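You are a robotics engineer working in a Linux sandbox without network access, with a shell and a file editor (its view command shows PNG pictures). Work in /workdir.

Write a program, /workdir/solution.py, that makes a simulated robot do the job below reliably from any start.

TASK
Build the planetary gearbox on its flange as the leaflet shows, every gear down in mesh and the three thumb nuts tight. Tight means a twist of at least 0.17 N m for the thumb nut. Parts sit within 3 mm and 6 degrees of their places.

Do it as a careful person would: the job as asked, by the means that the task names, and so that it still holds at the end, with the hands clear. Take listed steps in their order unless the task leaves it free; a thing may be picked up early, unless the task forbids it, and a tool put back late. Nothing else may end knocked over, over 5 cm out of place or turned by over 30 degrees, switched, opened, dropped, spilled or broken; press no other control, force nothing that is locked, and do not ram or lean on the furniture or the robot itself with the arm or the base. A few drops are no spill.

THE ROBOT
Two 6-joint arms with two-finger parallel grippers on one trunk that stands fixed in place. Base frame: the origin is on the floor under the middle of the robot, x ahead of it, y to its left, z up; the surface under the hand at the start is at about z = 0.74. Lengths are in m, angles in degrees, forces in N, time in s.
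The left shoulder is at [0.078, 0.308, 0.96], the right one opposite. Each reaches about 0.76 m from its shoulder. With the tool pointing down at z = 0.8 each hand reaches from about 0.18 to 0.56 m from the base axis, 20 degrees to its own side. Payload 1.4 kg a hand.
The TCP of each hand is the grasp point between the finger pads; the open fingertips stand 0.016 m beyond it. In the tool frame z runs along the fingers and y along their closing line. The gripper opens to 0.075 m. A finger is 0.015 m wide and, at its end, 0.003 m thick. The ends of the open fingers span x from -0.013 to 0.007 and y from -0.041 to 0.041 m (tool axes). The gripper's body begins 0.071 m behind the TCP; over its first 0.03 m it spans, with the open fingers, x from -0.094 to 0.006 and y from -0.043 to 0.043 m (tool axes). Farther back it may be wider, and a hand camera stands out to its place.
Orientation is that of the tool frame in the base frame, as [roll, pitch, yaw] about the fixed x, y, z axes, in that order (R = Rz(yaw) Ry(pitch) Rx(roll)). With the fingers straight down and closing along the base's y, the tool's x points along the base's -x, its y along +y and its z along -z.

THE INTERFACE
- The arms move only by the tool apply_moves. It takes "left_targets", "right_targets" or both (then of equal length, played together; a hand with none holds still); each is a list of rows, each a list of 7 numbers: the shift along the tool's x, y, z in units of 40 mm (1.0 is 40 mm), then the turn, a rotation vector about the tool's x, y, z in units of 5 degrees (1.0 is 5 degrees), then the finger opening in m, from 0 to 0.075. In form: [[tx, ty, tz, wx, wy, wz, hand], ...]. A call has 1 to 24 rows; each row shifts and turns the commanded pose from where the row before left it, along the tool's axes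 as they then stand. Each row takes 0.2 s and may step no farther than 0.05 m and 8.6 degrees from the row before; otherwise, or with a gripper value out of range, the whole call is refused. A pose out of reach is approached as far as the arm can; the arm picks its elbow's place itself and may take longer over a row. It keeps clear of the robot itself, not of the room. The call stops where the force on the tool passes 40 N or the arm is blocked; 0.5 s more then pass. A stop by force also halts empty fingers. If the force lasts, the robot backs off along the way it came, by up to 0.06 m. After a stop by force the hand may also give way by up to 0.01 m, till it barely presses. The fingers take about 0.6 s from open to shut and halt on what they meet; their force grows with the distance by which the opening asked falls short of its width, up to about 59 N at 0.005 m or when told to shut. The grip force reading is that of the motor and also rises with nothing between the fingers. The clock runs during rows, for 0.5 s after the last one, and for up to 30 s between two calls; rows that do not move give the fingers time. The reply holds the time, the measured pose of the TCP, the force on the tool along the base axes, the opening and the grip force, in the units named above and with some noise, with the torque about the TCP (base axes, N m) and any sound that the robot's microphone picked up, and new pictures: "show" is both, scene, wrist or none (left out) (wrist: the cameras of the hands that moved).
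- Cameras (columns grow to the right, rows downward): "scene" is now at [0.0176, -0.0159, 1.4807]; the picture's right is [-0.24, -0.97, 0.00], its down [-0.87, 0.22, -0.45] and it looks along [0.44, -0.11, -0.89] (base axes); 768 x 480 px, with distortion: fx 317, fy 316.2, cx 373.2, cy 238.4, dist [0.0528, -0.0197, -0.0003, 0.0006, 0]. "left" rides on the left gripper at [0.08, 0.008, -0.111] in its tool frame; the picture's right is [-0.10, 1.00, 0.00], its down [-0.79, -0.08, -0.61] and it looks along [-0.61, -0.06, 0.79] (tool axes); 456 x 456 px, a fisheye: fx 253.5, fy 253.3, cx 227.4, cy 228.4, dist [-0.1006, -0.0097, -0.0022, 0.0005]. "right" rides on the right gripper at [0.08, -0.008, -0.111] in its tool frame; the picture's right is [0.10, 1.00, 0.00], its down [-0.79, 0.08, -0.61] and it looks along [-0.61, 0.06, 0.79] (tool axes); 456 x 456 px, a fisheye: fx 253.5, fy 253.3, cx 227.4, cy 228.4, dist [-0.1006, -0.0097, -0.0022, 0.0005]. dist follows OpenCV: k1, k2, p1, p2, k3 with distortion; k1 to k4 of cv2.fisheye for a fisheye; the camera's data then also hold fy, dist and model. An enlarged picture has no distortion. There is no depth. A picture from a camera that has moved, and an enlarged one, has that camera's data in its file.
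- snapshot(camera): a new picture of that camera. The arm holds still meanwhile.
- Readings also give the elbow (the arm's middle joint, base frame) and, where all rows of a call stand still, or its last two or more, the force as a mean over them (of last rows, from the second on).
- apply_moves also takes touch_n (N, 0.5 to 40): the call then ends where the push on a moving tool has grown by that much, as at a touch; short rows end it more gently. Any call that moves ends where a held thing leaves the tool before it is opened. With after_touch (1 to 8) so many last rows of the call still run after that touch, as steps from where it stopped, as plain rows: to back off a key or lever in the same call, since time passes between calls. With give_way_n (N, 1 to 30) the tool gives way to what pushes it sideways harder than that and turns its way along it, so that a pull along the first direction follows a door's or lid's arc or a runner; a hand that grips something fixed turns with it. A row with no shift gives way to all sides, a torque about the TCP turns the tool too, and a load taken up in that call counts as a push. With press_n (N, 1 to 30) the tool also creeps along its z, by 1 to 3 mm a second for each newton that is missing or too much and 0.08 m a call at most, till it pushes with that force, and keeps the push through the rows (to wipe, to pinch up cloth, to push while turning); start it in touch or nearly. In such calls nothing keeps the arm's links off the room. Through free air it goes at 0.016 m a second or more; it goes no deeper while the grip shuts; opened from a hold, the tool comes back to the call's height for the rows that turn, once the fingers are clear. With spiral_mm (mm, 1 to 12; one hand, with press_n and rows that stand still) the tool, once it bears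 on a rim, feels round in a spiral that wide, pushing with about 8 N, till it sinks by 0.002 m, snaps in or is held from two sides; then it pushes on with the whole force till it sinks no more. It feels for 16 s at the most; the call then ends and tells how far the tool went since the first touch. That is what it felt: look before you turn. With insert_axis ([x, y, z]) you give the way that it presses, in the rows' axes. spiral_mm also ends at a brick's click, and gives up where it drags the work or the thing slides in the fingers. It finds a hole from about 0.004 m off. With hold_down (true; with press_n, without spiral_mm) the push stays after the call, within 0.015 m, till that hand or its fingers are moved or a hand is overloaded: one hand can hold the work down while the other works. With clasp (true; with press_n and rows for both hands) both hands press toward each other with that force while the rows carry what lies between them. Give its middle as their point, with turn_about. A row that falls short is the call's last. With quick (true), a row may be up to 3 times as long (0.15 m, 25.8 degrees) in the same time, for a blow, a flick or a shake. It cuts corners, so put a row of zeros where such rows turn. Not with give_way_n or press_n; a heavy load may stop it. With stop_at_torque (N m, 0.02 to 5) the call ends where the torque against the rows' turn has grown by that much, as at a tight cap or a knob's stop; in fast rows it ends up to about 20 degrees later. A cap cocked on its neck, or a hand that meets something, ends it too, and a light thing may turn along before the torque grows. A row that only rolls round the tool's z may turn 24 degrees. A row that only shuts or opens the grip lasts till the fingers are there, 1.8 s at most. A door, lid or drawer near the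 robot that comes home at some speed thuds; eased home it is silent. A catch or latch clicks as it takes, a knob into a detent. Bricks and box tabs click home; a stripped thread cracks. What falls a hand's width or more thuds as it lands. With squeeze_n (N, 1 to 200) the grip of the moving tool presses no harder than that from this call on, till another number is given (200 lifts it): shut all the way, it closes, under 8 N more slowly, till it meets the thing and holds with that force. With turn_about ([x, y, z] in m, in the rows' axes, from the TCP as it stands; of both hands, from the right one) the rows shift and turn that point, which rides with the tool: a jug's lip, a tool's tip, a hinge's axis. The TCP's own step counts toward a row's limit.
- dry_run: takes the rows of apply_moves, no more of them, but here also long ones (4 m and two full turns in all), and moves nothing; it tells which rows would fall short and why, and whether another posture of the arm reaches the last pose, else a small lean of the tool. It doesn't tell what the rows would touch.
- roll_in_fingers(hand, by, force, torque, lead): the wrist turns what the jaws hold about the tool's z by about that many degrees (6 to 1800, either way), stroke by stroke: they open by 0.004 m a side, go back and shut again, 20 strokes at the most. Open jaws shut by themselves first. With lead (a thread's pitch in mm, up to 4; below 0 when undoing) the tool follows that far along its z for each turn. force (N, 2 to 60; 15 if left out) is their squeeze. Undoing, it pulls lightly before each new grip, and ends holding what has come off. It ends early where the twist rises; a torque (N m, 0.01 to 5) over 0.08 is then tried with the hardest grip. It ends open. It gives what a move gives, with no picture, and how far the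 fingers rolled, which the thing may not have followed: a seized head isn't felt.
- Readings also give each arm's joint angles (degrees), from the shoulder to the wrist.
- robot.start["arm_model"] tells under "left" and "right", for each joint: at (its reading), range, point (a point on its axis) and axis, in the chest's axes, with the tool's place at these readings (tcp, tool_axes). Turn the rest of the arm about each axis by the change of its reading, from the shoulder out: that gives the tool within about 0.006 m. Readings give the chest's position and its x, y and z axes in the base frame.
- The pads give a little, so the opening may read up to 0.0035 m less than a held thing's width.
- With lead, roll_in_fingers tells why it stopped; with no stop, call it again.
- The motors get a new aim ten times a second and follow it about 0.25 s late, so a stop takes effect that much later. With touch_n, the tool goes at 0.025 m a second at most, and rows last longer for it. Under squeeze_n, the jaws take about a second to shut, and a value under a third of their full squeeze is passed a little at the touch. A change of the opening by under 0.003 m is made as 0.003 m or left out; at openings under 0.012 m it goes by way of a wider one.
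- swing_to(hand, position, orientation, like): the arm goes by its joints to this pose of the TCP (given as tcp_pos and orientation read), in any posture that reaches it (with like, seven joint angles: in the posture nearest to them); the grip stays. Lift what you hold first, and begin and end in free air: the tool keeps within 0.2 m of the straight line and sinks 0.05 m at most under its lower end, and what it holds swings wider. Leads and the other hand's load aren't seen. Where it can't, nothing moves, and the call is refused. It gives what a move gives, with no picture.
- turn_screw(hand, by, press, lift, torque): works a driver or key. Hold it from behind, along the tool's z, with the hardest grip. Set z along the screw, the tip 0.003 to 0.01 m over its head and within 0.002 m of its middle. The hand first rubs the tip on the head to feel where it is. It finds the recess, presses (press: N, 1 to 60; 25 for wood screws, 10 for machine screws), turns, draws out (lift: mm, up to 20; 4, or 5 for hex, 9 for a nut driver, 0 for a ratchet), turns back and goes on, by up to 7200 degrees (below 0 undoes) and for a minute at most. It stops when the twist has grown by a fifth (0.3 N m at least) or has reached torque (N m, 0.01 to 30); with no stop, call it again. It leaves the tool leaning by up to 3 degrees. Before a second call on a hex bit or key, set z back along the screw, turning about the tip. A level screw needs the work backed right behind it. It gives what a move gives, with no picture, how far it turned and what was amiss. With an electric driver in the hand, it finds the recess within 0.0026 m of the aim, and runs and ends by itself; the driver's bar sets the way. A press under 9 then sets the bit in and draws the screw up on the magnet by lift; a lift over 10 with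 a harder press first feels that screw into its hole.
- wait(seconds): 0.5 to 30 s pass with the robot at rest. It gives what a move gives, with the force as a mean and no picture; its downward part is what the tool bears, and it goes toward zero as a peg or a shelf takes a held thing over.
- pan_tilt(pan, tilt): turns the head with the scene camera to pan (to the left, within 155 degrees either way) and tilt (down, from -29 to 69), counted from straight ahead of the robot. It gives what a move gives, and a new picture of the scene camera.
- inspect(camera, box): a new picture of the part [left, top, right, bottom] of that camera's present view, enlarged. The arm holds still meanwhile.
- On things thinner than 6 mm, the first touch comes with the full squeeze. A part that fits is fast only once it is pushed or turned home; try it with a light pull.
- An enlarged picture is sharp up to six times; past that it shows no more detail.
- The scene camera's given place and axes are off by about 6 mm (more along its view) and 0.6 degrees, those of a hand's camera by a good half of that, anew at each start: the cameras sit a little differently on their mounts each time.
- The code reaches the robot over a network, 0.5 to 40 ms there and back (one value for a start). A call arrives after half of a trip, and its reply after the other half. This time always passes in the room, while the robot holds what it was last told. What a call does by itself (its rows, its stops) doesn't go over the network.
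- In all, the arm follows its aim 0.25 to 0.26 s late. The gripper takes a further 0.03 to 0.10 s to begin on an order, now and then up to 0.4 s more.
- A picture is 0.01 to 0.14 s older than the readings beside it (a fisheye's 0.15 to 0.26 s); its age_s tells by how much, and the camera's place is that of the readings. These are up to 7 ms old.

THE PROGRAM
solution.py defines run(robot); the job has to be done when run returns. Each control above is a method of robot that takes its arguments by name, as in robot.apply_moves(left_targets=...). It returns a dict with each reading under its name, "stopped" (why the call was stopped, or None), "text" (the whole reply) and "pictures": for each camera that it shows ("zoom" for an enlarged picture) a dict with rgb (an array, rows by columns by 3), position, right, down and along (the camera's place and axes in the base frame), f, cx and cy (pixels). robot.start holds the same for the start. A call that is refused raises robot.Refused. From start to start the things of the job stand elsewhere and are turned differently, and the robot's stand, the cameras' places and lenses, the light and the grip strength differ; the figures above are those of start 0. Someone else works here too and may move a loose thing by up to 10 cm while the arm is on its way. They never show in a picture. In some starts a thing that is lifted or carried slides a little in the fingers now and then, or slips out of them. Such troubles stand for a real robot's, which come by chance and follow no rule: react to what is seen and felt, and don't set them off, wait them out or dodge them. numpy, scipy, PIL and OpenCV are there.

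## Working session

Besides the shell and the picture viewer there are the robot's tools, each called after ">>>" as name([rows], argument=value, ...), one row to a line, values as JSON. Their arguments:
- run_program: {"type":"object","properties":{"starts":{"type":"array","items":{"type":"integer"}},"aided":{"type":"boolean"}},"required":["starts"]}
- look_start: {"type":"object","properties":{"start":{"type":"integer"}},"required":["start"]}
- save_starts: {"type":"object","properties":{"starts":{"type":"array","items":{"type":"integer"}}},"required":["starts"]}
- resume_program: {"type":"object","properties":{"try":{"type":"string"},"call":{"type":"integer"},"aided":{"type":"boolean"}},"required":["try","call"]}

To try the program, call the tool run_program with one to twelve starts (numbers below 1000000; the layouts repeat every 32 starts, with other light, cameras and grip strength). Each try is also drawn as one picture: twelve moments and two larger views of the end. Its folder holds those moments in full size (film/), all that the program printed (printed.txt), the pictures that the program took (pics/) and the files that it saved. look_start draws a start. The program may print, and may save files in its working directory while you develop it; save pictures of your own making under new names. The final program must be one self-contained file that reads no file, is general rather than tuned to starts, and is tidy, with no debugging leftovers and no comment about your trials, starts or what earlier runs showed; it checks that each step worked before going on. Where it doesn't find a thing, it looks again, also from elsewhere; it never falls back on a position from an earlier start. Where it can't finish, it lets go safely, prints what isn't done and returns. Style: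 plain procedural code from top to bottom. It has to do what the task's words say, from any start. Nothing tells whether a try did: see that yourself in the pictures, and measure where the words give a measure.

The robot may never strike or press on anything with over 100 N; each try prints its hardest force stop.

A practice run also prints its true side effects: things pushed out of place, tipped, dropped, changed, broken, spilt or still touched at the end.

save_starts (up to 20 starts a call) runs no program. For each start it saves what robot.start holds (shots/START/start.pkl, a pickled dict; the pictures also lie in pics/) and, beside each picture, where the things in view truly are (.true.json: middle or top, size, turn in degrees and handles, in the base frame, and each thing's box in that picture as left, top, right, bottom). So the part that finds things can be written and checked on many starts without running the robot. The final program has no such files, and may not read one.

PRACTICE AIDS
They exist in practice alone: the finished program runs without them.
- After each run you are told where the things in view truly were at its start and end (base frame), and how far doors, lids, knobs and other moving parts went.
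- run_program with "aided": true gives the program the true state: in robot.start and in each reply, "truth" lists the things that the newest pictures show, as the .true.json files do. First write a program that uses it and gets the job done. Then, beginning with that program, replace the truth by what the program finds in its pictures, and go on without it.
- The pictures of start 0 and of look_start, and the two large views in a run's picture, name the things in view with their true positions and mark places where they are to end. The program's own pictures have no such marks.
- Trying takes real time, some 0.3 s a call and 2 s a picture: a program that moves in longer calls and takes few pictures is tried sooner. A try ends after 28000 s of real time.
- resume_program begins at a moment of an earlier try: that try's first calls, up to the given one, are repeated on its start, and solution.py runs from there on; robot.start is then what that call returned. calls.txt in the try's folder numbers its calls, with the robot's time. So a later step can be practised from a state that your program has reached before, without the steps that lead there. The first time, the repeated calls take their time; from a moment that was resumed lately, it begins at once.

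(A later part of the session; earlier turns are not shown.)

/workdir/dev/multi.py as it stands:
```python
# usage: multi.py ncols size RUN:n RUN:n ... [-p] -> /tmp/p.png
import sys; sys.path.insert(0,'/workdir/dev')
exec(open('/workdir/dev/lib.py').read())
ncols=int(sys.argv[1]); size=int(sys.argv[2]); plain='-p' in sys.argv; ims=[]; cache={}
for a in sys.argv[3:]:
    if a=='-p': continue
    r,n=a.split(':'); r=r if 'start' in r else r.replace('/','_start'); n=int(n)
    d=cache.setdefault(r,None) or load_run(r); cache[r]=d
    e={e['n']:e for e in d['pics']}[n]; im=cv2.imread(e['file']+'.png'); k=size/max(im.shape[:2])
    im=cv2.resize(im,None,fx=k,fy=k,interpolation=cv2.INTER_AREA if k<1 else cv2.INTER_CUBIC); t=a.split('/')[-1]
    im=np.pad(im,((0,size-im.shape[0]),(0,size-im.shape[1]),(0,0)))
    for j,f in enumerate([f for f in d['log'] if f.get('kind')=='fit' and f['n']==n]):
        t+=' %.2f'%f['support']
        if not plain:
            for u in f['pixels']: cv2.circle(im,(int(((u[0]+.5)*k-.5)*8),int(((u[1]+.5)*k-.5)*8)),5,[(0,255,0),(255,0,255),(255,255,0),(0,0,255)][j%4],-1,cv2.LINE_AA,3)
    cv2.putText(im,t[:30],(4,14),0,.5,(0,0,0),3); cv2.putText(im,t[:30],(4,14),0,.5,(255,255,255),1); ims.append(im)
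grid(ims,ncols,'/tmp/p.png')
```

>>> run_program(starts=[173,169,174,177,181,162,165,160,161,163,167,170], aided=true)

```text
start 173: the program ran to its end; ended at 2457 s after 1600 calls; force stops 0; side effects: none; picture: runs/031_start173/film.png
truly, at the start (base frame, m): gearbox flange middle [0.6, -0.058, 0.791], turned -85.0 degrees; bronze bush middle [0.575, 0.271, 0.749], turned 60.0 degrees; blue output carrier middle [0.67, 0.244, 0.763], turned -144.0 degrees; orange sun carrier middle [0.417, -0.267, 0.76], turned 77.0 degrees; ring gear middle [0.551, 0.171, 0.753], turned -82.0 degrees; planet gear middle [0.649, 0.039, 0.749], turned 17.0 degrees; planet gear middle [0.431, 0.256, 0.749], turned 60.0 degrees; planet gear middle [0.693, 0.091, 0.749], turned -71.0 degrees; ring gear middle [0.59, -0.246, 0.753], turned -99.0 degrees; planet gear middle [0.391, -0.341, 0.749], turned 92.0 degrees; planet gear middle [0.732, -0.424, 0.749], turned -148.0 degrees; planet gear middle [0.491, -0.213, 0.749], turned -115.0 degrees; red sun gear middle [0.388, 0.107, 0.764], turned 50.0 degrees; gearbox cover middle [0.452, -0.022, 0.753], turned 177.0 degrees; thumb nut middle [0.624, -0.518, 0.746], turned -163.0 degrees; thumb nut middle [0.464, -0.337, 0.746], turned 129.0 degrees
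truly, at the end (base frame, m): gearbox flange middle [0.423, -0.166, 0.791], turned -112.0 degrees; bronze bush middle [0.423, -0.166, 0.759], turned -5.0 degrees; blue output carrier middle [0.422, -0.166, 0.769], turned 84.0 degrees; orange sun carrier middle [0.422, -0.167, 0.798], turned 71.0 degrees; ring gear middle [0.418, -0.17, 0.799], turned 128.0 degrees; planet gear middle [0.427, -0.191, 0.811], turned 4.0 degrees; planet gear middle [0.436, -0.147, 0.785], turned -23.0 degrees; planet gear middle [0.4, -0.159, 0.811], turned -119.0 degrees; ring gear middle [0.428, -0.169, 0.773], turned -112.0 degrees; planet gear middle [0.432, -0.188, 0.785], turned 100.0 degrees; planet gear middle [0.44, -0.151, 0.811], turned -89.0 degrees; planet gear middle [0.398, -0.164, 0.785], turned -85.0 degrees; red sun gear middle [0.423, -0.166, 0.826], turned 21.0 degrees; gearbox cover middle [0.418, -0.17, 0.825], turned 128.0 degrees; thumb nut middle [0.468, -0.184, 0.833], turned -160.0 degrees; thumb nut middle [0.416, -0.118, 0.833], turned 124.0 degrees
The gearbox is built and its nuts are tight.

start 169: the program ran to its end; ended at 2366 s after 1567 calls; force stops 0; side effects: none; picture: runs/031_start169/film.png
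truly, at the start (base frame, m): gearbox flange middle [0.612, -0.006, 0.791], turned -74.0 degrees; bronze bush middle [0.4, 0.27, 0.749], turned -41.0 degrees; blue output carrier middle [0.448, 0.197, 0.761], turned 100.0 degrees; orange sun carrier middle [0.523, -0.475, 0.76], turned 174.0 degrees; ring gear middle [0.653, 0.153, 0.753], turned -62.0 degrees; planet gear middle [0.418, 0.11, 0.749], turned -171.0 degrees; planet gear middle [0.715, 0.327, 0.749], turned -125.0 degrees; planet gear middle [0.5, 0.229, 0.749], turned 46.0 degrees; ring gear middle [0.591, -0.168, 0.753], turned -179.0 degrees; planet gear middle [0.655, -0.297, 0.749], turned -46.0 degrees; planet gear middle [0.432, -0.249, 0.749], turned 90.0 degrees; planet gear middle [0.502, -0.089, 0.749], turned -4.0 degrees; red sun gear middle [0.55, -0.349, 0.764], turned 26.0 degrees; gearbox cover middle [0.393, -0.066, 0.753], turned -35.0 degrees; thumb nut middle [0.538, -0.399, 0.746], turned 179.0 degrees; thumb nut middle [0.473, -0.183, 0.746], turned -71.0 degrees
truly, at the end (base frame, m): gearbox flange middle [0.421, -0.157, 0.791], turned -78.0 degrees; bronze bush middle [0.421, -0.157, 0.759], turned -108.0 degrees; blue output carrier middle [0.421, -0.157, 0.769], turned 68.0 degrees; orange sun carrier middle [0.421, -0.158, 0.798], turned 116.0 degrees; ring gear middle [0.427, -0.156, 0.799], turned -78.0 degrees; planet gear middle [0.398, -0.148, 0.785], turned -133.0 degrees; planet gear middle [0.4, -0.168, 0.811], turned 131.0 degrees; planet gear middle [0.422, -0.134, 0.811], turned 11.0 degrees; ring gear middle [0.419, -0.163, 0.773], turned 162.0 degrees; planet gear middle [0.441, -0.171, 0.811], turned -77.0 degrees; planet gear middle [0.44, -0.142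, 0.785], turned 77.0 degrees; planet gear middle [0.424, -0.181, 0.785], turned 22.0 degrees; red sun gear middle [0.421, -0.158, 0.826], turned 42.0 degrees; gearbox cover middle [0.428, -0.156, 0.825], turned -78.0 degrees; thumb nut middle [0.406, -0.204, 0.833], turned 178.0 degrees; thumb nut middle [0.389, -0.121, 0.833], turned -92.0 degrees
Setback: the orange is not where it was
The gearbox is built and its nuts are tight.

start 174: the program ran to its end; ended at 2010 s after 1309 calls; force stops 0; side effects: none; picture: runs/031_start174/film.png
truly, at the start (base frame, m): gearbox flange middle [0.494, -0.011, 0.791], turned -35.0 degrees; bronze bush middle [0.383, 0.295, 0.749], turned -17.0 degrees; blue output carrier middle [0.301, 0.385, 0.763], turned 177.0 degrees; orange sun carrier middle [0.31, -0.31, 0.76], turned -164.0 degrees; ring gear middle [0.443, 0.19, 0.753], turned -92.0 degrees; planet gear middle [0.531, 0.358, 0.749], turned -178.0 degrees; planet gear middle [0.368, 0.376, 0.749], turned 83.0 degrees; planet gear middle [0.271, 0.257, 0.749], turned 74.0 degrees; ring gear middle [0.488, -0.197, 0.753], turned -69.0 degrees; planet gear middle [0.486, -0.437, 0.749], turned 174.0 degrees; planet gear middle [0.262, -0.177, 0.749], turned 34.0 degrees; planet gear middle [0.344, -0.132, 0.749], turned -93.0 degrees; red sun gear middle [0.295, 0.085, 0.764], turned 70.0 degrees; gearbox cover middle [0.323, -0.025, 0.753], turned 13.0 degrees; thumb nut middle [0.384, -0.299, 0.746], turned 96.0 degrees; thumb nut middle [0.33, -0.209, 0.746], turned -25.0 degrees
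truly, at the end (base frame, m): gearbox flange middle [0.355, -0.036, 0.791], turned -34.0 degrees; bronze bush middle [0.355, -0.037, 0.759], turned -71.0 degrees; blue output carrier middle [0.355, -0.037, 0.769], turned 91.0 degrees; orange sun carrier middle [0.355, -0.037, 0.798], turned -102.0 degrees; ring gear middle [0.358, -0.043, 0.773], turned -154.0 degrees; planet gear middle [0.339, -0.054, 0.811], turned 105.0 degrees; planet gear middle [0.33, -0.038, 0.785], turned 43.0 degrees; planet gear middle [0.348, -0.013, 0.811], turned 12.0 degrees; ring gear middle [0.359, -0.031, 0.799], turned -34.0 degrees; planet gear middle [0.379, -0.042, 0.811], turned -164.0 degrees; planet gear middle [0.367, -0.058, 0.785], turned 44.0 degrees; planet gear middle [0.366, -0.016, 0.785], turned -76.0 degrees; red sun gear middle [0.355, -0.037, 0.826], turned 50.0 degrees; gearbox cover middle [0.359, -0.031, 0.825], turned -34.0 degrees; thumb nut middle [0.306, -0.033, 0.833], turned 114.0 degrees; thumb nut middle [0.377, -0.081, 0.833], turned -48.0 degrees
The gearbox is built and its nuts are tight.

start 177: the program ran to its end; ended at 2307 s after 1504 calls; force stops 0; side effects: none; picture: runs/031_start177/film.png
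truly, at the start (base frame, m): gearbox flange middle [0.518, 0.044, 0.791], turned -93.0 degrees; bronze bush middle [0.541, 0.242, 0.749], turned 164.0 degrees; blue output carrier middle [0.348, 0.146, 0.763], turned 25.0 degrees; orange sun carrier middle [0.352, -0.336, 0.76], turned -122.0 degrees; ring gear middle [0.46, 0.453, 0.753], turned -10.0 degrees; planet gear middle [0.416, 0.34, 0.749], turned 5.0 degrees; planet gear middle [0.556, 0.166, 0.749], turned 77.0 degrees; planet gear middle [0.427, 0.168, 0.749], turned 104.0 degrees; ring gear middle [0.607, -0.151, 0.753], turned 145.0 degrees; planet gear middle [0.73, -0.247, 0.749], turned 168.0 degrees; planet gear middle [0.398, -0.259, 0.749], turned -60.0 degrees; planet gear middle [0.661, -0.256, 0.749], turned 123.0 degrees; red sun gear middle [0.65, 0.028, 0.764], turned 129.0 degrees; gearbox cover middle [0.378, 0.031, 0.753], turned -103.0 degrees; thumb nut middle [0.649, -0.379, 0.746], turned 157.0 degrees; thumb nut middle [0.356, -0.179, 0.746], turned 104.0 degrees
truly, at the end (base frame, m): gearbox flange middle [0.373, -0.088, 0.791], turned -157.0 degrees; blue output carrier middle [0.372, -0.088, 0.769], turned 102.0 degrees; orange sun carrier middle [0.373, -0.089, 0.798], turned -84.0 degrees; ring gear middle [0.377, -0.083, 0.799], turned -37.0 degrees; planet gear middle [0.358, -0.07, 0.811], turned -37.0 degrees; planet gear middle [0.38, -0.065, 0.785], turned -14.0 degrees; planet gear middle [0.388, -0.106, 0.785], turned 79.0 degrees; ring gear middle [0.366, -0.087, 0.773], turned 84.0 degrees; planet gear middle [0.363, -0.111, 0.811], turned -151.0 degrees; planet gear middle [0.349, -0.093, 0.785], turned -47.0 degrees; planet gear middle [0.396, -0.087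, 0.811], turned 115.0 degrees; red sun gear middle [0.373, -0.089, 0.826], turned 107.0 degrees; gearbox cover middle [0.375, -0.094, 0.825], turned -157.0 degrees; thumb nut middle [0.324, -0.082, 0.833], turned 171.0 degrees; thumb nut middle [0.392, -0.133, 0.833], turned 165.0 degrees; thumb nut middle [0.402, -0.049, 0.833], turned -62.0 degrees
Setback: the planet is not where it was
The gearbox is built and its nuts are tight.

start 181: the program ran to its end; ended at 2601 s after 1679 calls; force stops 0; side effects: none; picture: runs/031_start181/film.png
truly, at the start (base frame, m): gearbox flange middle [0.593, 0.074, 0.791], turned 121.0 degrees; bronze bush middle [0.468, 0.151, 0.749], turned -42.0 degrees; blue output carrier middle [0.406, 0.246, 0.761], turned -67.0 degrees; orange sun carrier middle [0.463, -0.165, 0.76], turned 31.0 degrees; ring gear middle [0.624, 0.232, 0.753], turned -10.0 degrees; planet gear middle [0.494, 0.375, 0.749], turned -91.0 degrees; planet gear middle [0.702, 0.349, 0.749], turned -128.0 degrees; planet gear middle [0.497, 0.433, 0.749], turned -5.0 degrees; ring gear middle [0.599, -0.114, 0.753], turned 157.0 degrees; planet gear middle [0.39, -0.223, 0.749], turned 173.0 degrees; planet gear middle [0.519, -0.269, 0.749], turned 52.0 degrees; planet gear middle [0.617, -0.312, 0.749], turned -89.0 degrees; red sun gear middle [0.37, 0.14, 0.764], turned 25.0 degrees; gearbox cover middle [0.413, 0.003, 0.753], turned -61.0 degrees; thumb nut middle [0.371, -0.17, 0.746], turned -150.0 degrees; thumb nut middle [0.494, -0.33, 0.746], turned -47.0 degrees
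truly, at the end (base frame, m): gearbox flange middle [0.41, 0.143, 0.791], turned 31.0 degrees; bronze bush middle [0.409, 0.143, 0.759], turned -60.0 degrees; blue output carrier middle [0.41, 0.144, 0.769], turned -90.0 degrees; orange sun carrier middle [0.41, 0.144, 0.798], turned 87.0 degrees; ring gear middle [0.406, 0.149, 0.773], turned 31.0 degrees; planet gear middle [0.434, 0.144, 0.785], turned -118.0 degrees; planet gear middle [0.421, 0.123, 0.811], turned 158.0 degrees; planet gear middle [0.397, 0.165, 0.785], turned -86.0 degrees; ring gear middle [0.406, 0.138, 0.799], turned 151.0 degrees; planet gear middle [0.398, 0.123, 0.785], turned -147.0 degrees; planet gear middle [0.386, 0.145, 0.811], turned 68.0 degrees; planet gear middle [0.423, 0.164, 0.811], turned 9.0 degrees; red sun gear middle [0.41, 0.143, 0.826], turned 17.0 degrees; gearbox cover middle [0.416, 0.143, 0.825], turned -89.0 degrees; thumb nut middle [0.386, 0.1, 0.833], turned -159.0 degrees; thumb nut middle [0.384, 0.185, 0.833], turned -23.0 degrees
Setback: the flange is not where it was
The gearbox is built and its nuts are tight.

start 162: the program ran to its end; ended at 1865 s after 1441 calls; force stops 0; side effects: none; picture: runs/031_start162/film.png
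truly, at the start (base frame, m): gearbox flange middle [0.507, 0.029, 0.791], turned -85.0 degrees; bronze bush middle [0.401, 0.35, 0.749], turned 41.0 degrees; blue output carrier middle [0.33, 0.176, 0.761], turned 154.0 degrees; orange sun carrier middle [0.435, -0.159, 0.76], turned -179.0 degrees; ring gear middle [0.528, 0.18, 0.753], turned -152.0 degrees; planet gear middle [0.544, 0.413, 0.749], turned 21.0 degrees; planet gear middle [0.528, 0.296, 0.749], turned -2.0 degrees; planet gear middle [0.435, 0.45, 0.749], turned -122.0 degrees; ring gear middle [0.545, -0.134, 0.753], turned 18.0 degrees; planet gear middle [0.648, -0.202, 0.749], turned -134.0 degrees; planet gear middle [0.297, -0.165, 0.749], turned 50.0 degrees; planet gear middle [0.35, -0.03, 0.749], turned -60.0 degrees; red sun gear middle [0.42, -0.085, 0.764], turned 160.0 degrees; gearbox cover middle [0.316, 0.07, 0.753], turned -82.0 degrees; thumb nut middle [0.464, -0.35, 0.746], turned 91.0 degrees; thumb nut middle [0.485, -0.3, 0.746], turned 100.0 degrees
truly, at the end (base frame, m): gearbox flange middle [0.392, -0.045, 0.791], turned 132.0 degrees; bronze bush middle [0.392, -0.045, 0.759], turned -102.0 degrees; blue output carrier middle [0.392, -0.045, 0.769], turned -87.0 degrees; orange sun carrier middle [0.391, -0.045, 0.798], turned 37.0 degrees; ring gear middle [0.391, -0.039, 0.773], turned 12.0 degrees; planet gear middle [0.382, -0.068, 0.811], turned -159.0 degrees; planet gear middle [0.381, -0.067, 0.785], turned 61.0 degrees; ring gear middle [0.397, -0.047, 0.799], turned -107.0 degrees; planet gear middle [0.415, -0.043, 0.811], turned 140.0 degrees; planet gear middle [0.377, -0.026, 0.811], turned -66.0 degrees; planet gear middle [0.416, -0.044,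 0.785], turned 148.0 degrees; red sun gear middle [0.392, -0.045, 0.826], turned 23.0 degrees; gearbox cover middle [0.387, -0.049, 0.825], turned 133.0 degrees; thumb nut middle [0.356, -0.078, 0.838], turned -15.0 degrees; thumb nut middle [0.439, -0.06, 0.838], turned -6.0 degrees; thumb nut middle [0.381, 0.003, 0.833], turned -91.0 degrees
Setback: the planet is not where it was
Setback: a nut jams before it is down
Setback: the flange is not where it was
Setback: the flange is not where it was
Setback: the flange is not where it was
Setback: the flange is not where it was
Setback: the flange is not where it was
Setback: the flange is not where it was
Setback: the flange is not where it was
Setback: the flange is not where it was
Setback: the flange is not where it was
Setback: the flange is not where it was
Setback: the flange is not where it was
Not done: tighten a nut, tighten a nut.

start 165: the program ran to its end; ended at 2053 s after 1361 calls; force stops 0; side effects: none; picture: runs/031_start165/film.png
truly, at the start (base frame, m): gearbox flange middle [0.494, 0.093, 0.791], turned -35.0 degrees; bronze bush middle [0.292, 0.435, 0.749], turned 148.0 degrees; blue output carrier middle [0.381, 0.357, 0.761], turned 149.0 degrees; orange sun carrier middle [0.396, -0.317, 0.76], turned -72.0 degrees; ring gear middle [0.497, 0.25, 0.753], turned -91.0 degrees; planet gear middle [0.576, 0.349, 0.749], turned 95.0 degrees; planet gear middle [0.299, 0.194, 0.749], turned -163.0 degrees; planet gear middle [0.349, 0.207, 0.749], turned -18.0 degrees; ring gear middle [0.468, -0.082, 0.753], turned -33.0 degrees; planet gear middle [0.578, -0.087, 0.749], turned 170.0 degrees; planet gear middle [0.28, -0.085, 0.749], turned 23.0 degrees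; planet gear middle [0.393, -0.187, 0.749], turned -161.0 degrees; red sun gear middle [0.3, -0.147, 0.764], turned 145.0 degrees; gearbox cover middle [0.322, 0.072, 0.753], turned -67.0 degrees; thumb nut middle [0.604, -0.188, 0.746], turned 4.0 degrees; thumb nut middle [0.396, -0.236, 0.746], turned -22.0 degrees
truly, at the end (base frame, m): gearbox flange middle [0.369, 0.097, 0.791], turned 8.0 degrees; bronze bush middle [0.369, 0.097, 0.759], turned 76.0 degrees; blue output carrier middle [0.369, 0.097, 0.769], turned 109.0 degrees; orange sun carrier middle [0.369, 0.096, 0.798], turned -96.0 degrees; ring gear middle [0.375, 0.094, 0.773], turned -112.0 degrees; planet gear middle [0.393, 0.094, 0.811], turned 98.0 degrees; planet gear middle [0.387, 0.081, 0.785], turned -134.0 degrees; planet gear middle [0.374, 0.121, 0.785], turned -42.0 degrees; ring gear middle [0.368, 0.103, 0.799], turned 8.0 degrees; planet gear middle [0.359, 0.119, 0.811], turned 158.0 degrees; planet gear middle [0.346, 0.089, 0.785], turned 13.0 degrees; planet gear middle [0.354, 0.077, 0.811], turned -144.0 degrees; red sun gear middle [0.369, 0.097, 0.826], turned 160.0 degrees; gearbox cover middle [0.375, 0.095, 0.825], turned -112.0 degrees; thumb nut middle [0.362, 0.146, 0.833], turned 29.0 degrees; thumb nut middle [0.33, 0.067, 0.833], turned -13.0 degrees
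The gearbox is built and its nuts are tight.

start 160: the program ran to its end; ended at 2685 s after 1749 calls; force stops 0; side effects: none; picture: runs/031_start160/film.png
truly, at the start (base frame, m): gearbox flange middle [0.568, 0.018, 0.791], turned 42.0 degrees; bronze bush middle [0.371, 0.133, 0.749], turned 156.0 degrees; blue output carrier middle [0.392, 0.291, 0.763], turned 165.0 degrees; orange sun carrier middle [0.419, -0.301, 0.76], turned -49.0 degrees; ring gear middle [0.518, 0.217, 0.753], turned 28.0 degrees; planet gear middle [0.633, 0.167, 0.749], turned -30.0 degrees; planet gear middle [0.373, 0.395, 0.749], turned -77.0 degrees; planet gear middle [0.6, 0.414, 0.749], turned -66.0 degrees; ring gear middle [0.585, -0.223, 0.753], turned -112.0 degrees; planet gear middle [0.561, -0.12, 0.749], turned -46.0 degrees; planet gear middle [0.309, 0.054, 0.749], turned -70.0 degrees; planet gear middle [0.358, -0.211, 0.749], turned 151.0 degrees; red sun gear middle [0.533, -0.344, 0.764], turned 177.0 degrees; gearbox cover middle [0.401, -0.042, 0.753], turned -98.0 degrees; thumb nut middle [0.406, -0.138, 0.746], turned -30.0 degrees; thumb nut middle [0.355, -0.392, 0.746], turned -120.0 degrees
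truly, at the end (base frame, m): gearbox flange middle [0.377, -0.085, 0.791], turned -44.0 degrees; bronze bush middle [0.377, -0.085, 0.759], turned 86.0 degrees; blue output carrier middle [0.378, -0.086, 0.769], turned -150.0 degrees; orange sun carrier middle [0.378, -0.086, 0.798], turned -17.0 degrees; ring gear middle [0.371, -0.084, 0.799], turned 76.0 degrees; planet gear middle [0.395, -0.104, 0.811], turned -69.0 degrees; planet gear middle [0.386, -0.063, 0.811], turned -156.0 degrees; planet gear middle [0.355, -0.091, 0.811], turned 176.0 degrees; ring gear middle [0.379, -0.092, 0.773], turned -164.0 degrees; planet gear middle [0.39, -0.065, 0.785], turned -43.0 degrees; planet gear middle [0.39, -0.106, 0.785], turned -43.0 degrees; planet gear middle [0.354, -0.085, 0.785], turned 167.0 degrees; red sun gear middle [0.378, -0.086, 0.826], turned -149.0 degrees; gearbox cover middle [0.382, -0.081, 0.825], turned -44.0 degrees; thumb nut middle [0.391, -0.132, 0.833], turned -54.0 degrees; thumb nut middle [0.33, -0.074, 0.833], turned -95.0 degrees
Setback: the bush would not go in
Setback: the bush is not where it was
The gearbox is built and its nuts are tight.

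start 161: the program ran to its end; ended at 2531 s after 1664 calls; force stops 0; side effects: none; picture: runs/031_start161/film.png
truly, at the start (base frame, m): gearbox flange middle [0.609, 0.05, 0.791], turned -90.0 degrees; bronze bush middle [0.452, 0.333, 0.749], turned 10.0 degrees; blue output carrier middle [0.656, 0.17, 0.763], turned 6.0 degrees; orange sun carrier middle [0.54, -0.307, 0.76], turned -87.0 degrees; ring gear middle [0.44, 0.439, 0.753], turned 94.0 degrees; planet gear middle [0.621, 0.266, 0.749], turned 3.0 degrees; planet gear middle [0.567, 0.386, 0.749], turned -123.0 degrees; planet gear middle [0.525, 0.257, 0.749], turned -117.0 degrees; ring gear middle [0.642, -0.114, 0.753], turned -25.0 degrees; planet gear middle [0.654, -0.221, 0.749], turned 17.0 degrees; planet gear middle [0.533, -0.149, 0.749], turned 143.0 degrees; planet gear middle [0.451, -0.259, 0.749], turned -47.0 degrees; red sun gear middle [0.48, -0.095, 0.764], turned -118.0 degrees; gearbox cover middle [0.415, 0.122, 0.753], turned -28.0 degrees; thumb nut middle [0.506, -0.389, 0.746], turned -47.0 degrees; thumb nut middle [0.552, -0.24, 0.746], turned 7.0 degrees
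truly, at the end (base frame, m): gearbox flange middle [0.422, -0.187, 0.791], turned -92.0 degrees; bronze bush middle [0.422, -0.187, 0.759], turned -77.0 degrees; orange sun carrier middle [0.422, -0.188, 0.798], turned -99.0 degrees; ring gear middle [0.419, -0.181, 0.799], turned 28.0 degrees; planet gear middle [0.406, -0.206, 0.811], turned -17.0 degrees; planet gear middle [0.413, -0.165, 0.811], turned 103.0 degrees; planet gear middle [0.445, -0.192, 0.811], turned -168.0 degrees; ring gear middle [0.419, -0.181, 0.773], turned 28.0 degrees; planet gear middle [0.406, -0.169, 0.785], turned -27.0 degrees; planet gear middle [0.446, -0.182, 0.785], turned 92.0 degrees; planet gear middle [0.414, -0.21, 0.785], turned -26.0 degrees; red sun gear middle [0.421, -0.187, 0.826], turned -120.0 degrees; gearbox cover middle [0.428, -0.187, 0.825], turned -92.0 degrees; thumb nut middle [0.471, -0.189, 0.833], turned -52.0 degrees; thumb nut middle [0.396, -0.228, 0.833], turned -24.0 degrees; thumb nut middle [0.399, -0.144, 0.833], turned 151.0 degrees
The gearbox is built and its nuts are tight.

start 163: the program ran to its end; ended at 2063 s after 1319 calls; force stops 0; side effects: none; picture: runs/031_start163/film.png
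truly, at the start (base frame, m): gearbox flange middle [0.465, 0.041, 0.791], turned 86.0 degrees; bronze bush middle [0.551, 0.349, 0.749], turned -115.0 degrees; blue output carrier middle [0.399, 0.176, 0.763], turned 135.0 degrees; orange sun carrier middle [0.389, -0.371, 0.76], turned -57.0 degrees; ring gear middle [0.558, 0.239, 0.753], turned -72.0 degrees; planet gear middle [0.323, 0.32, 0.749], turned 19.0 degrees; planet gear middle [0.451, 0.491, 0.749], turned -170.0 degrees; planet gear middle [0.3, 0.37, 0.749], turned 83.0 degrees; ring gear middle [0.464, -0.143, 0.753], turned 96.0 degrees; planet gear middle [0.422, -0.24, 0.749], turned -58.0 degrees; planet gear middle [0.368, -0.11, 0.749], turned -172.0 degrees; planet gear middle [0.565, -0.227, 0.749], turned 113.0 degrees; red sun gear middle [0.289, 0.189, 0.764], turned 1.0 degrees; gearbox cover middle [0.309, 0.058, 0.753], turned -74.0 degrees; thumb nut middle [0.622, -0.045, 0.746], turned 171.0 degrees; thumb nut middle [0.299, -0.135, 0.746], turned -57.0 degrees
truly, at the end (base frame, m): gearbox flange middle [0.349, 0.055, 0.791], turned 78.0 degrees; bronze bush middle [0.349, 0.055, 0.759], turned 83.0 degrees; blue output carrier middle [0.35, 0.055, 0.769], turned 83.0 degrees; orange sun carrier middle [0.35, 0.054, 0.798], turned 10.0 degrees; ring gear middle [0.351, 0.049, 0.799], turned -162.0 degrees; planet gear middle [0.326, 0.057, 0.785], turned -26.0 degrees; planet gear middle [0.332, 0.039, 0.811], turned 92.0 degrees; planet gear middle [0.359, 0.033, 0.785], turned -23.0 degrees; ring gear middle [0.343, 0.056, 0.773], turned 78.0 degrees; planet gear middle [0.364, 0.074, 0.785], turned -23.0 degrees; planet gear middle [0.372, 0.046, 0.811], turned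 -115.0 degrees; planet gear middle [0.346, 0.078, 0.811], turned -149.0 degrees; red sun gear middle [0.349, 0.055, 0.826], turned -40.0 degrees; gearbox cover middle [0.353, 0.06, 0.825], turned -42.0 degrees; thumb nut middle [0.382, 0.092, 0.833], turned 161.0 degrees; thumb nut middle [0.301, 0.065, 0.833], turned -70.0 degrees
Setback: the planet is not where it was
The gearbox is built and its nuts are tight.

start 167: the program ran to its end; ended at 2249 s after 1460 calls; force stops 0; side effects: none; picture: runs/031_start167/film.png
truly, at the start (base frame, m): gearbox flange middle [0.57, -0.131, 0.791], turned -19.0 degrees; bronze bush middle [0.535, 0.257, 0.749], turned -174.0 degrees; blue output carrier middle [0.617, 0.08, 0.763], turned -159.0 degrees; orange sun carrier middle [0.341, 0.01, 0.76], turned 4.0 degrees; ring gear middle [0.508, 0.043, 0.753], turned 174.0 degrees; planet gear middle [0.482, 0.198, 0.749], turned 89.0 degrees; planet gear middle [0.343, 0.302, 0.749], turned 126.0 degrees; planet gear middle [0.516, 0.145, 0.749], turned -34.0 degrees; ring gear middle [0.482, -0.307, 0.753], turned 86.0 degrees; planet gear middle [0.373, -0.35, 0.749], turned -152.0 degrees; planet gear middle [0.5, -0.533, 0.749], turned 111.0 degrees; planet gear middle [0.478, -0.401, 0.749], turned 16.0 degrees; red sun gear middle [0.585, -0.376, 0.764], turned 100.0 degrees; gearbox cover middle [0.406, -0.12, 0.753], turned -139.0 degrees; thumb nut middle [0.466, -0.465, 0.746], turned 7.0 degrees; thumb nut middle [0.377, -0.26, 0.746], turned -132.0 degrees
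truly, at the end (base frame, m): gearbox flange middle [0.384, -0.1, 0.791], turned -73.0 degrees; bronze bush middle [0.384, -0.101, 0.759], turned 147.0 degrees; orange sun carrier middle [0.383, -0.101, 0.798], turned -25.0 degrees; ring gear middle [0.382, -0.107, 0.799], turned 166.0 degrees; planet gear middle [0.393, -0.079, 0.811], turned 71.0 degrees; planet gear middle [0.397, -0.121, 0.811], turned 98.0 degrees; planet gear middle [0.359, -0.103, 0.811], turned -53.0 degrees; ring gear middle [0.379, -0.096, 0.773], turned 46.0 degrees; planet gear middle [0.399, -0.082, 0.785], turned -141.0 degrees; planet gear middle [0.359, -0.097, 0.785], turned -114.0 degrees; planet gear middle [0.392, -0.123, 0.785], turned 38.0 degrees; red sun gear middle [0.384, -0.101, 0.826], turned 151.0 degrees; gearbox cover middle [0.39, -0.099, 0.825], turned -73.0 degrees; thumb nut middle [0.431, -0.087, 0.833], turned -137.0 degrees; thumb nut middle [0.372, -0.148, 0.833], turned -153.0 degrees; thumb nut middle [0.348, -0.067, 0.833], turned 2.0 degrees
Setback: the planet is not where it was
Setback: the nut slipped out of the fingers
The gearbox is built and its nuts are tight.

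start 170: the program ran to its end; ended at 2344 s after 1571 calls; force stops 0; side effects: none; picture: runs/031_start170/film.png
truly, at the start (base frame, m): gearbox flange middle [0.589, -0.034, 0.791], turned 34.0 degrees; bronze bush middle [0.415, 0.042, 0.749], turned 178.0 degrees; blue output carrier middle [0.374, 0.205, 0.763], turned 136.0 degrees; orange sun carrier middle [0.485, -0.216, 0.76], turned -102.0 degrees; ring gear middle [0.548, 0.133, 0.753], turned -102.0 degrees; planet gear middle [0.556, 0.261, 0.749], turned -66.0 degrees; planet gear middle [0.534, 0.355, 0.749], turned -128.0 degrees; planet gear middle [0.679, 0.243, 0.749], turned 2.0 degrees; ring gear middle [0.592, -0.271, 0.753], turned -180.0 degrees; planet gear middle [0.609, -0.553, 0.749], turned 24.0 degrees; planet gear middle [0.511, -0.503, 0.749], turned -56.0 degrees; planet gear middle [0.412, -0.22, 0.749], turned 99.0 degrees; red sun gear middle [0.448, -0.295, 0.764], turned -81.0 degrees; gearbox cover middle [0.434, -0.068, 0.753], turned -91.0 degrees; thumb nut middle [0.46, -0.342, 0.746], turned 127.0 degrees; thumb nut middle [0.686, -0.339, 0.746], turned 177.0 degrees
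truly, at the end (base frame, m): gearbox flange middle [0.429, -0.158, 0.791], turned -48.0 degrees; bronze bush middle [0.429, -0.158, 0.759], turned -109.0 degrees; blue output carrier middle [0.429, -0.158, 0.769], turned 100.0 degrees; orange sun carrier middle [0.428, -0.158, 0.798], turned -85.0 degrees; ring gear middle [0.43, -0.164, 0.799], turned -168.0 degrees; planet gear middle [0.418, -0.18, 0.811], turned -123.0 degrees; planet gear middle [0.452, -0.156, 0.811], turned 176.0 degrees; planet gear middle [0.414, -0.138, 0.811], turned 24.0 degrees; ring gear middle [0.43, -0.164, 0.773], turned -168.0 degrees; planet gear middle [0.444, -0.176, 0.785], turned 106.0 degrees; planet gear middle [0.405, -0.162, 0.785], turned -43.0 degrees; planet gear middle [0.436, -0.135, 0.785], turned 73.0 degrees; red sun gear middle [0.428, -0.158, 0.826], turned -45.0 degrees; gearbox cover middle [0.43, -0.164, 0.825], turned -168.0 degrees; thumb nut middle [0.383, -0.143, 0.833], turned 123.0 degrees; thumb nut middle [0.466, -0.125, 0.833], turned 172.0 degrees
The gearbox is built and its nuts are tight.
```

```bash
cd /workdir && cat dev/l.sh && grep -n "SCREW" runs/031_start162/log.txt; awk '/SCREW/{f=1} f' runs/031_start162/log.txt | cut -c1-170 | grep -v "stroke\|settled" | head -60
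```

```text
#!/bin/bash
# l.sh RUN START... : short log
r=$1; shift
for s in "$@"; do echo == $s; grep -E "${P:-BUILD|SHIFT|FIT|SEATED|stuck [3-9]|SPOT|DRAW|SCREW|SETBACK|SURVEY|HUNT|FOUND|Error|SLIPPED|STOP}" /workdir/runs/${r}_start$s/log.txt | grep -vE 'held thing left|SURVEY True missing \{\} lying \[\]|time limit' | sed -E "s/\['run', ('do_next_piece', )+/[/; s/'//g; s/ +/ /g; s/([0-9]{2})\.[0-9]*/\1/g" | cut -c1-${W:-150}; done
721:1219.3 p203 SCREW left [343.03  14.81 832.  ] 401.72
799:1525.2 p223 SCREW left [342.61  15.15 832.27] 401.18
814:1582.4 p227 SCREW left [313.66  93.85 832.  ] 326.80
822:1597.9 p250 SCREW left [313.66  93.85 832.  ] 326.80
830:1624.9 p273 SCREW left [313.66  93.85 832.  ] 326.80
838:1652.3 p296 SCREW left [313.66  93.85 832.  ] 326.80
846:1679.1 p319 SCREW left [313.66  93.85 832.  ] 326.80
854:1705.8 p342 SCREW left [313.66  93.85 832.  ] 326.80
862:1732.5 p365 SCREW left [313.66  93.85 832.  ] 326.80
870:1759.2 p388 SCREW left [313.66  93.85 832.  ] 326.80
878:1786.1 p411 SCREW left [313.66  93.85 832.  ] 326.80
886:1812.3 p434 SCREW left [313.66  93.85 832.  ] 326.80
894:1838.9 p457 SCREW left [313.66  93.85 832.  ] 326.80
1219.3 p203 SCREW left [343.03  14.81 832.  ] 401.72
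1220.9 p203    travel right (135, 0, 0, False) spare 7.89 [ 161.43 -517.61  960.  ]
1230.8 p203    travel left (135, 0, 0, False) spare 3.38 [342.78  14.38 875.  ]
1238.1 p204 locate left flange sup 0.65 miss [-0.83  0.94 -0.39  0.21 -0.04 -0.34] surprise 6.76 radius 4.00
1238.1 p204    left [-0.63  0.58  0.38  0.03  0.3  -0.16] T [351.59  63.25] 20.53
1241.8 p205 NUT height 91.84 sup 0.76 0.99 [ 0.69 -0.69  0.09] [([0.345, 0.062, 0.791], -70.0)]
1265.3 p206 NUT height 91.39 sup 0.75 1.00 [-1.13 -0.79  0.02] [([0.345, 0.062, 0.791], -70.0)]
1286.5 p207 NUT height 90.93 sup 0.76 1.00 [-1.05 -0.54  0.09] [([0.345, 0.062, 0.791], -70.0)]
1307.7 p208 NUT height 90.43 sup 0.76 0.96 [-1.09 -1.01  0.04] [([0.345, 0.061, 0.791], -70.0)]
1329.2 p209 NUT height 89.99 sup 0.74 1.00 [-0.42 -0.52  0.03] [([0.345, 0.061, 0.791], -70.0)]
1351.7 p210 NUT height 89.50 sup 0.71 0.94 [-1.01 -1.25  0.13] [([0.345, 0.061, 0.791], -70.0)]
1372.9 p211 NUT height 89.11 sup 0.73 0.90 [-0.41 -0.19  0.12] [([0.345, 0.061, 0.791], -70.0)]
1394.3 p212 NUT height 88.75 sup 0.74 0.95 [-1.37 -1.01 -0.16] [([0.345, 0.061, 0.791], -70.0)]
1416.6 p213 NUT height 88.21 sup 0.74 0.91 [-0.68 -0.23  0.16] [([0.345, 0.061, 0.791], -70.0)]
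1438.2 p214 NUT height 87.84 sup 0.71 0.93 [-0.49 -0.82  0.09] [([0.345, 0.061, 0.791], -70.0)]
1461.2 p215 NUT height 87.32 sup 0.67 0.92 [-1.31 -1.03  0.29] [([0.345, 0.061, 0.791], -69.0)]
1510.3 p216 NUT height 92.27 sup 0.76 0.56 [ 0.    1.17 -0.16] [([0.345, 0.061, 0.791], -70.0)]
1513.5 p216 SETBACK a nut jams before it is down ['run', 'do_next_piece', 'screw_down']
1517.3 p216    travel left (0, 0, 0, False) spare 0.68 [161.43 517.41 960.  ]
1525.2 p223 survey holder 0 [0.84]
1525.2 p223 SURVEY True missing {} lying []
1525.2 p223 CHECKPOINT 1077 built 16
1525.2 p223 SCREW left [342.61  15.15 832.27] 401.18
1528.2 p223    travel left (135, 0, 0, False) spare 3.16 [342.36  14.72 875.  ]
1535.4 p224 locate left flange sup 0.68 miss [ 0.09 -1.23  0.45  0.29  0.08 -0.59] surprise 1.26 radius 11.55
1535.4 p224    left [-0.1   0.08  0.44  0.26  0.07 -0.01] T [351.26  62.22] 20.39
1539.5 p225 NUT height 88.35 sup 0.50 0.89 [-0.59 -1.33 -0.07] [([0.345, 0.061, 0.791], -70.0)]
1565.0 p226 NUT height 87.16 sup 0.66 0.94 [ 8.04 -3.58 -0.35] [([0.392, -0.045, 0.791], 132.0)]
1579.3 p227 NUT height 86.98 sup 0.71 0.95 [-0.99 -0.91 -0.04] [([0.392, -0.045, 0.791], 132.0)]
1582.4 p227 CHECKPOINT 1110 built 16
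1582.4 p227 SCREW left [313.66  93.85 832.  ] 326.80
1583.2 p227    travel left (135, 0, 0, False) spare 3.37 [313.46  93.4  875.  ]
1587.7 p228 locate left flange sup 0.15 miss [ 3.13 18.48  0.38  0.02  0.   -2.25] surprise 9.47 radius 21.71
1587.7 p229 locate left flange sup 0.18 miss [26.65  3.7  -0.49  0.03 -0.   21.59] surprise 26.42 radius 30.00
1587.7 p229 SETBACK the flange is not where it was ['run', 'do_next_piece', 'screw_down', 'see_work']
1592.9 p229    travel left (0, 0, 0, False) spare 0.75 [161.43 517.41 960.  ]
1597.9 p250 SURVEY False missing {'holder': 1} lying []
1597.9 p250 CHECKPOINT 1142 built 16
1597.9 p250 SCREW left [313.66  93.85 832.  ] 326.80
1610.0 p250    travel left (0, 0, 0, False) spare 1.34 [313.46  93.4  875.  ]
1614.8 p251 locate left flange sup 0.14 miss [ 0.17  0.03  0.59 -0.03 -0.02 -0.46] surprise 0.07 radius 11.57
1614.8 p252 locate left flange sup 0.19 miss [ 3.48 25.78  1.04  0.01  0.01  1.13] surprise 64.80 radius 30.00
1614.8 p252 SETBACK the flange is not where it was ['run', 'do_next_piece', 'screw_down', 'see_work']
1620.0 p252    travel left (0, 0, 0, False) spare 0.63 [161.43 517.41 960.  ]
1624.9 p273 SURVEY False missing {'holder': 1} lying []
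1624.9 p273 CHECKPOINT 1174 built 16
1624.9 p273 SCREW left [313.66  93.85 832.  ] 326.80
1637.3 p273    travel left (0, 0, 0, False) spare 1.35 [313.46  93.4  875.  ]
1642.2 p274 locate left flange sup 0.15 miss [ -0.66  11.74   1.27  -0.02   0.04 -10.87] surprise 18.39 radius 11.57
1642.2 p275 locate left flange sup 0.17 miss [26.14  0.64  0.57  0.    0.01  9.72] surprise 67.31 radius 30.00
1642.2 p275 SETBACK the flange is not where it was ['run', 'do_next_piece', 'screw_down', 'see_work']
1647.4 p275    travel left (0, 0, 0, False) spare 0.66 [161.43 517.41 960.  ]
1652.3 p296 SURVEY False missing {'holder': 1} lying []
1652.3 p296 CHECKPOINT 1206 built 16
1652.3 p296 SCREW left [313.66  93.85 832.  ] 326.80
1664.2 p296    travel left (0, 0, 0, False) spare 1.33 [313.46  93.4  875.  ]
1669.1 p297 locate left flange sup 0.13 miss [ 0.19 -0.26  0.06  0.03 -0.03  0.26] surprise 0.03 radius 11.57
1669.1 p298 locate left flange sup 0.20 miss [28.76 -9.62 -0.03  0.03 -0.    4.4 ] surprise 87.33 radius 30.00
1669.1 p298 SETBACK the flange is not where it was ['run', 'do_next_piece', 'screw_down', 'see_work']
1674.2 p298    travel left (0, 0, 0, False) spare 0.44 [161.43 517.41 960.  ]
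```

```bash
cd /workdir && sed -n 765,813p runs/031_start162/log.txt | cut -c1-230; ls runs/031_start162/pics | sed -n '214,232p' | head -40
```

```text
1460.3 p214    stroke 210 [ 0.88  0.41  0.34 -0.11] lead [-0.25 -1.69  1.02 -0.75  0.06  1.13] M -0.04 F [ 5.63 -4.82 -0.44]
1461.2 p215 NUT height 87.32 sup 0.67 0.92 [-1.31 -1.03  0.29] [([0.345, 0.061, 0.791], -69.0)]
1465.3 p215    settled 3 [ 0.1   0.34 -0.48 -0.31  0.18  0.81]
1468.7 p215    stroke -12 [0.   0.05 1.08 0.24] lead [-0.54  3.76  0.85 -1.11  2.14 -0.94] M 0.09 F [-6.34  3.48  9.88]
1470.4 p215    stroke -12 [-0.07  0.52  0.98 -0.07] lead [-0.    3.7   0.78 -1.71  2.47 -0.41] M 0.15 F [-6.42  4.37 10.03]
1472.2 p215    stroke -12 [-1.41  0.01  1.15  0.43] lead [ 0.17  4.15  1.05 -3.03  3.4  -1.04] M 0.14 F [-5.71  4.19 11.43]
1473.9 p215    stroke -12 [-1.67  0.27  1.02  0.76] lead [ 0.23  4.3   0.69 -3.43  3.05 -1.35] M 0.12 F [-5.11  4.18 11.55]
1475.6 p215    stroke -12 [-1.77  0.57  1.12  0.53] lead [ 0.22  4.24  0.77 -4.07  2.48 -1.15] M 0.10 F [-5.89  5.06 11.56]
1477.3 p215    stroke -12 [-1.83  1.13  0.98  0.9 ] lead [ 0.31  4.4   0.44 -4.26  1.91 -1.46] M 0.18 F [-5.05  4.51 11.17]
1479.0 p215    stroke -12 [-1.65  1.53  1.    1.27] lead [ 0.42  4.48  0.89 -5.28  1.42 -1.76] M 0.20 F [-4.42  4.1  12.56]
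1480.5 p215    stroke -4 [-1.69  1.69  1.03  1.38] lead [ 0.47  4.72  0.89 -6.72  1.94 -1.84] M 0.19 F [-6.45  5.77 13.63]
1482.0 p215    stroke -4 [-1.58  1.71  1.06  1.52] lead [ 0.48  4.41  1.41 -7.24  1.66 -1.97] M 0.20 F [-6.46  6.88 13.52]
1483.5 p215    stroke -4 [-1.44  2.25  0.78  1.75] lead [ 0.56  2.14  2.52 -6.64  1.38 -2.14] M 0.25 F [ 4.48 -3.65 12.7 ]
1485.1 p215    stroke -4 [-1.44  1.99  1.04  1.99] lead [ 0.55  5.11  1.28 -7.66  1.12 -2.4 ] M 0.24 F [-6.21  6.59 15.32]
1486.6 p215    stroke -4 [-1.5   2.45  1.08  2.34] lead [ 0.65  4.16  2.49 -7.15  0.24 -2.67] M 0.32 F [ 3.91 -2.78 16.94]
1488.1 p215    stroke -4 [-1.19  2.02  1.15  2.58] lead [ 0.65  5.69  1.78 -8.74  0.52 -2.93] M 0.34 F [-5.18  5.35 18.23]
1489.6 p215    stroke -4 [-1.25  2.33  0.93  2.73] lead [ 0.7   3.76  2.78 -8.11  0.18 -3.06] M 0.40 F [ 2.19 -2.01 17.  ]
1491.1 p215    stroke -4 [-1.01  1.72  0.73  2.97] lead [ 0.69  5.86  2.19 -9.2  -0.2  -3.33] M 0.38 F [-5.32  6.21 19.02]
1492.6 p215    stroke -4 [-1.04  2.3   0.32  3.15] lead [ 0.78  4.07  2.54 -7.73 -0.5  -3.44] M 0.45 F [ 2.6  -2.68 17.32]
1494.2 p215    stroke -4 [-1.    2.41  0.    3.06] lead [ 0.77  6.45  2.93 -6.79 -0.89 -3.37] M 0.38 F [-2.46  2.78 21.06]
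1495.7 p215    stroke -4 [-0.84  2.13 -1.14  2.53] lead [ 0.69  5.    2.89 -7.61 -1.28 -2.94] M 0.34 F [ 1.61 -0.44 18.87]
1497.2 p215    stroke -4 [-0.76  2.07 -2.02  2.28] lead [ 0.69  3.7   2.67 -6.56 -1.55 -2.71] M 0.28 F [ 3.01 -2.56 16.3 ]
1498.7 p215    stroke -4 [-0.73  1.76 -2.86  1.78] lead [ 0.64  3.44  2.92 -5.94 -1.84 -2.28] M 0.19 F [ 2.92 -3.08 15.64]
1500.2 p215    stroke -4 [-0.35  1.45 -3.23  0.58] lead [ 0.52  3.58  2.65 -5.41 -2.21 -1.21] M 0.09 F [ 3.61 -3.1  15.42]
1501.7 p215    stroke -4 [-0.59  1.41 -3.69  1.47] lead [ 0.55  3.4   2.85 -6.42 -2.57 -2.09] M 0.21 F [ 3.77 -2.45 15.24]
1503.2 p215    stroke -4 [-0.44  1.14 -4.24  2.18] lead [ 0.62  3.33  2.89 -6.   -2.8  -2.75] M 0.24 F [ 3.39 -3.41 15.41]
1504.7 p215    stroke -4 [-0.3   1.17 -4.6   3.3 ] lead [ 0.73  3.42  2.72 -5.35 -3.02 -3.78] M 0.43 F [ 2.96 -2.9  15.42]
1506.2 p215    stroke -4 [-0.01  1.36 -4.71  3.71] lead [ 0.83  3.54  2.53 -4.76 -3.18 -4.1 ] M 0.48 F [ 3.31 -2.95 14.98]
1510.3 p216 NUT height 92.27 sup 0.76 0.56 [ 0.    1.17 -0.16] [([0.345, 0.061, 0.791], -70.0)]
1513.5 p216 SETBACK a nut jams before it is down ['run', 'do_next_piece', 'screw_down']
1517.3 p216    travel left (0, 0, 0, False) spare 0.68 [161.43 517.41 960.  ]
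1525.2 p223 survey holder 0 [0.84]
1525.2 p223 SURVEY True missing {} lying []
1525.2 p223 CHECKPOINT 1077 built 16
1525.2 p223 SCREW left [342.61  15.15 832.27] 401.18
1528.2 p223    travel left (135, 0, 0, False) spare 3.16 [342.36  14.72 875.  ]
1535.4 p224 locate left flange sup 0.68 miss [ 0.09 -1.23  0.45  0.29  0.08 -0.59] surprise 1.26 radius 11.55
1535.4 p224    left [-0.1   0.08  0.44  0.26  0.07 -0.01] T [351.26  62.22] 20.39
1539.5 p225 NUT height 88.35 sup 0.50 0.89 [-0.59 -1.33 -0.07] [([0.345, 0.061, 0.791], -70.0)]
1543.0 p225    settled 2 [-0.01  0.2   0.15 -0.1   0.04  0.71]
1552.7 p225    stroke -210 [36.9   0.09  1.57  3.47] lead [ 2.37  0.17  1.89  6.09 -6.87 -1.98] M 0.39 F [ 9.51 -4.26  2.89]
1564.0 p225    stroke 210 [-2.13 -2.95 -0.88  0.05] lead [-0.56 -1.72  0.84 -0.6   0.27  0.73] M -0.06 F [ 6.57 -5.61 -0.7 ]
1565.0 p226 NUT height 87.16 sup 0.66 0.94 [ 8.04 -3.58 -0.35] [([0.392, -0.045, 0.791], 132.0)]
1568.5 p226    settled 2 [-0.27 -0.82 -0.2   0.76  0.8  -3.29]
1571.8 p226    stroke -12 [ 0.29  0.58 -0.36  1.04] lead [ 0.03  3.7   1.17 -1.34  3.29 -1.46] M 0.16 F [-6.6   4.18  8.85]
1573.5 p226    stroke -12 [ 0.36  0.55 -0.87  2.69] lead [ 0.44  4.43  1.13 -2.27  3.83 -3.03] M 0.51 F [-7.5   4.65 11.17]
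1575.0 p226    stroke -4 [-0.56  0.18 -1.26  2.54] lead [ 0.41  6.42  2.15 -3.92  6.   -2.81] M 0.47 F [-5.34  3.29 17.89]
1579.3 p227 NUT height 86.98 sup 0.71 0.95 [-0.99 -0.91 -0.04] [([0.392, -0.045, 0.791], 132.0)]
1582.4 p227 CHECKPOINT 1110 built 16
1260_zoom.png
1261_zoom.json
1261_zoom.png
1262_zoom.json
1262_zoom.png
1263_zoom.json
1263_zoom.png
1264_zoom.json
1264_zoom.png
1265_zoom.json
1265_zoom.png
1266_scene.json
1266_scene.png
1267_zoom.json
1267_zoom.png
1268_zoom.json
1268_zoom.png
1269_zoom.json
1269_zoom.png
```

```bash
cd /workdir && python3 dev/multi.py 3 420 031/162:215 031/162:216 031/162:225 031/162:226 031/162:227 031/162:228
```

```text
(no output)
```

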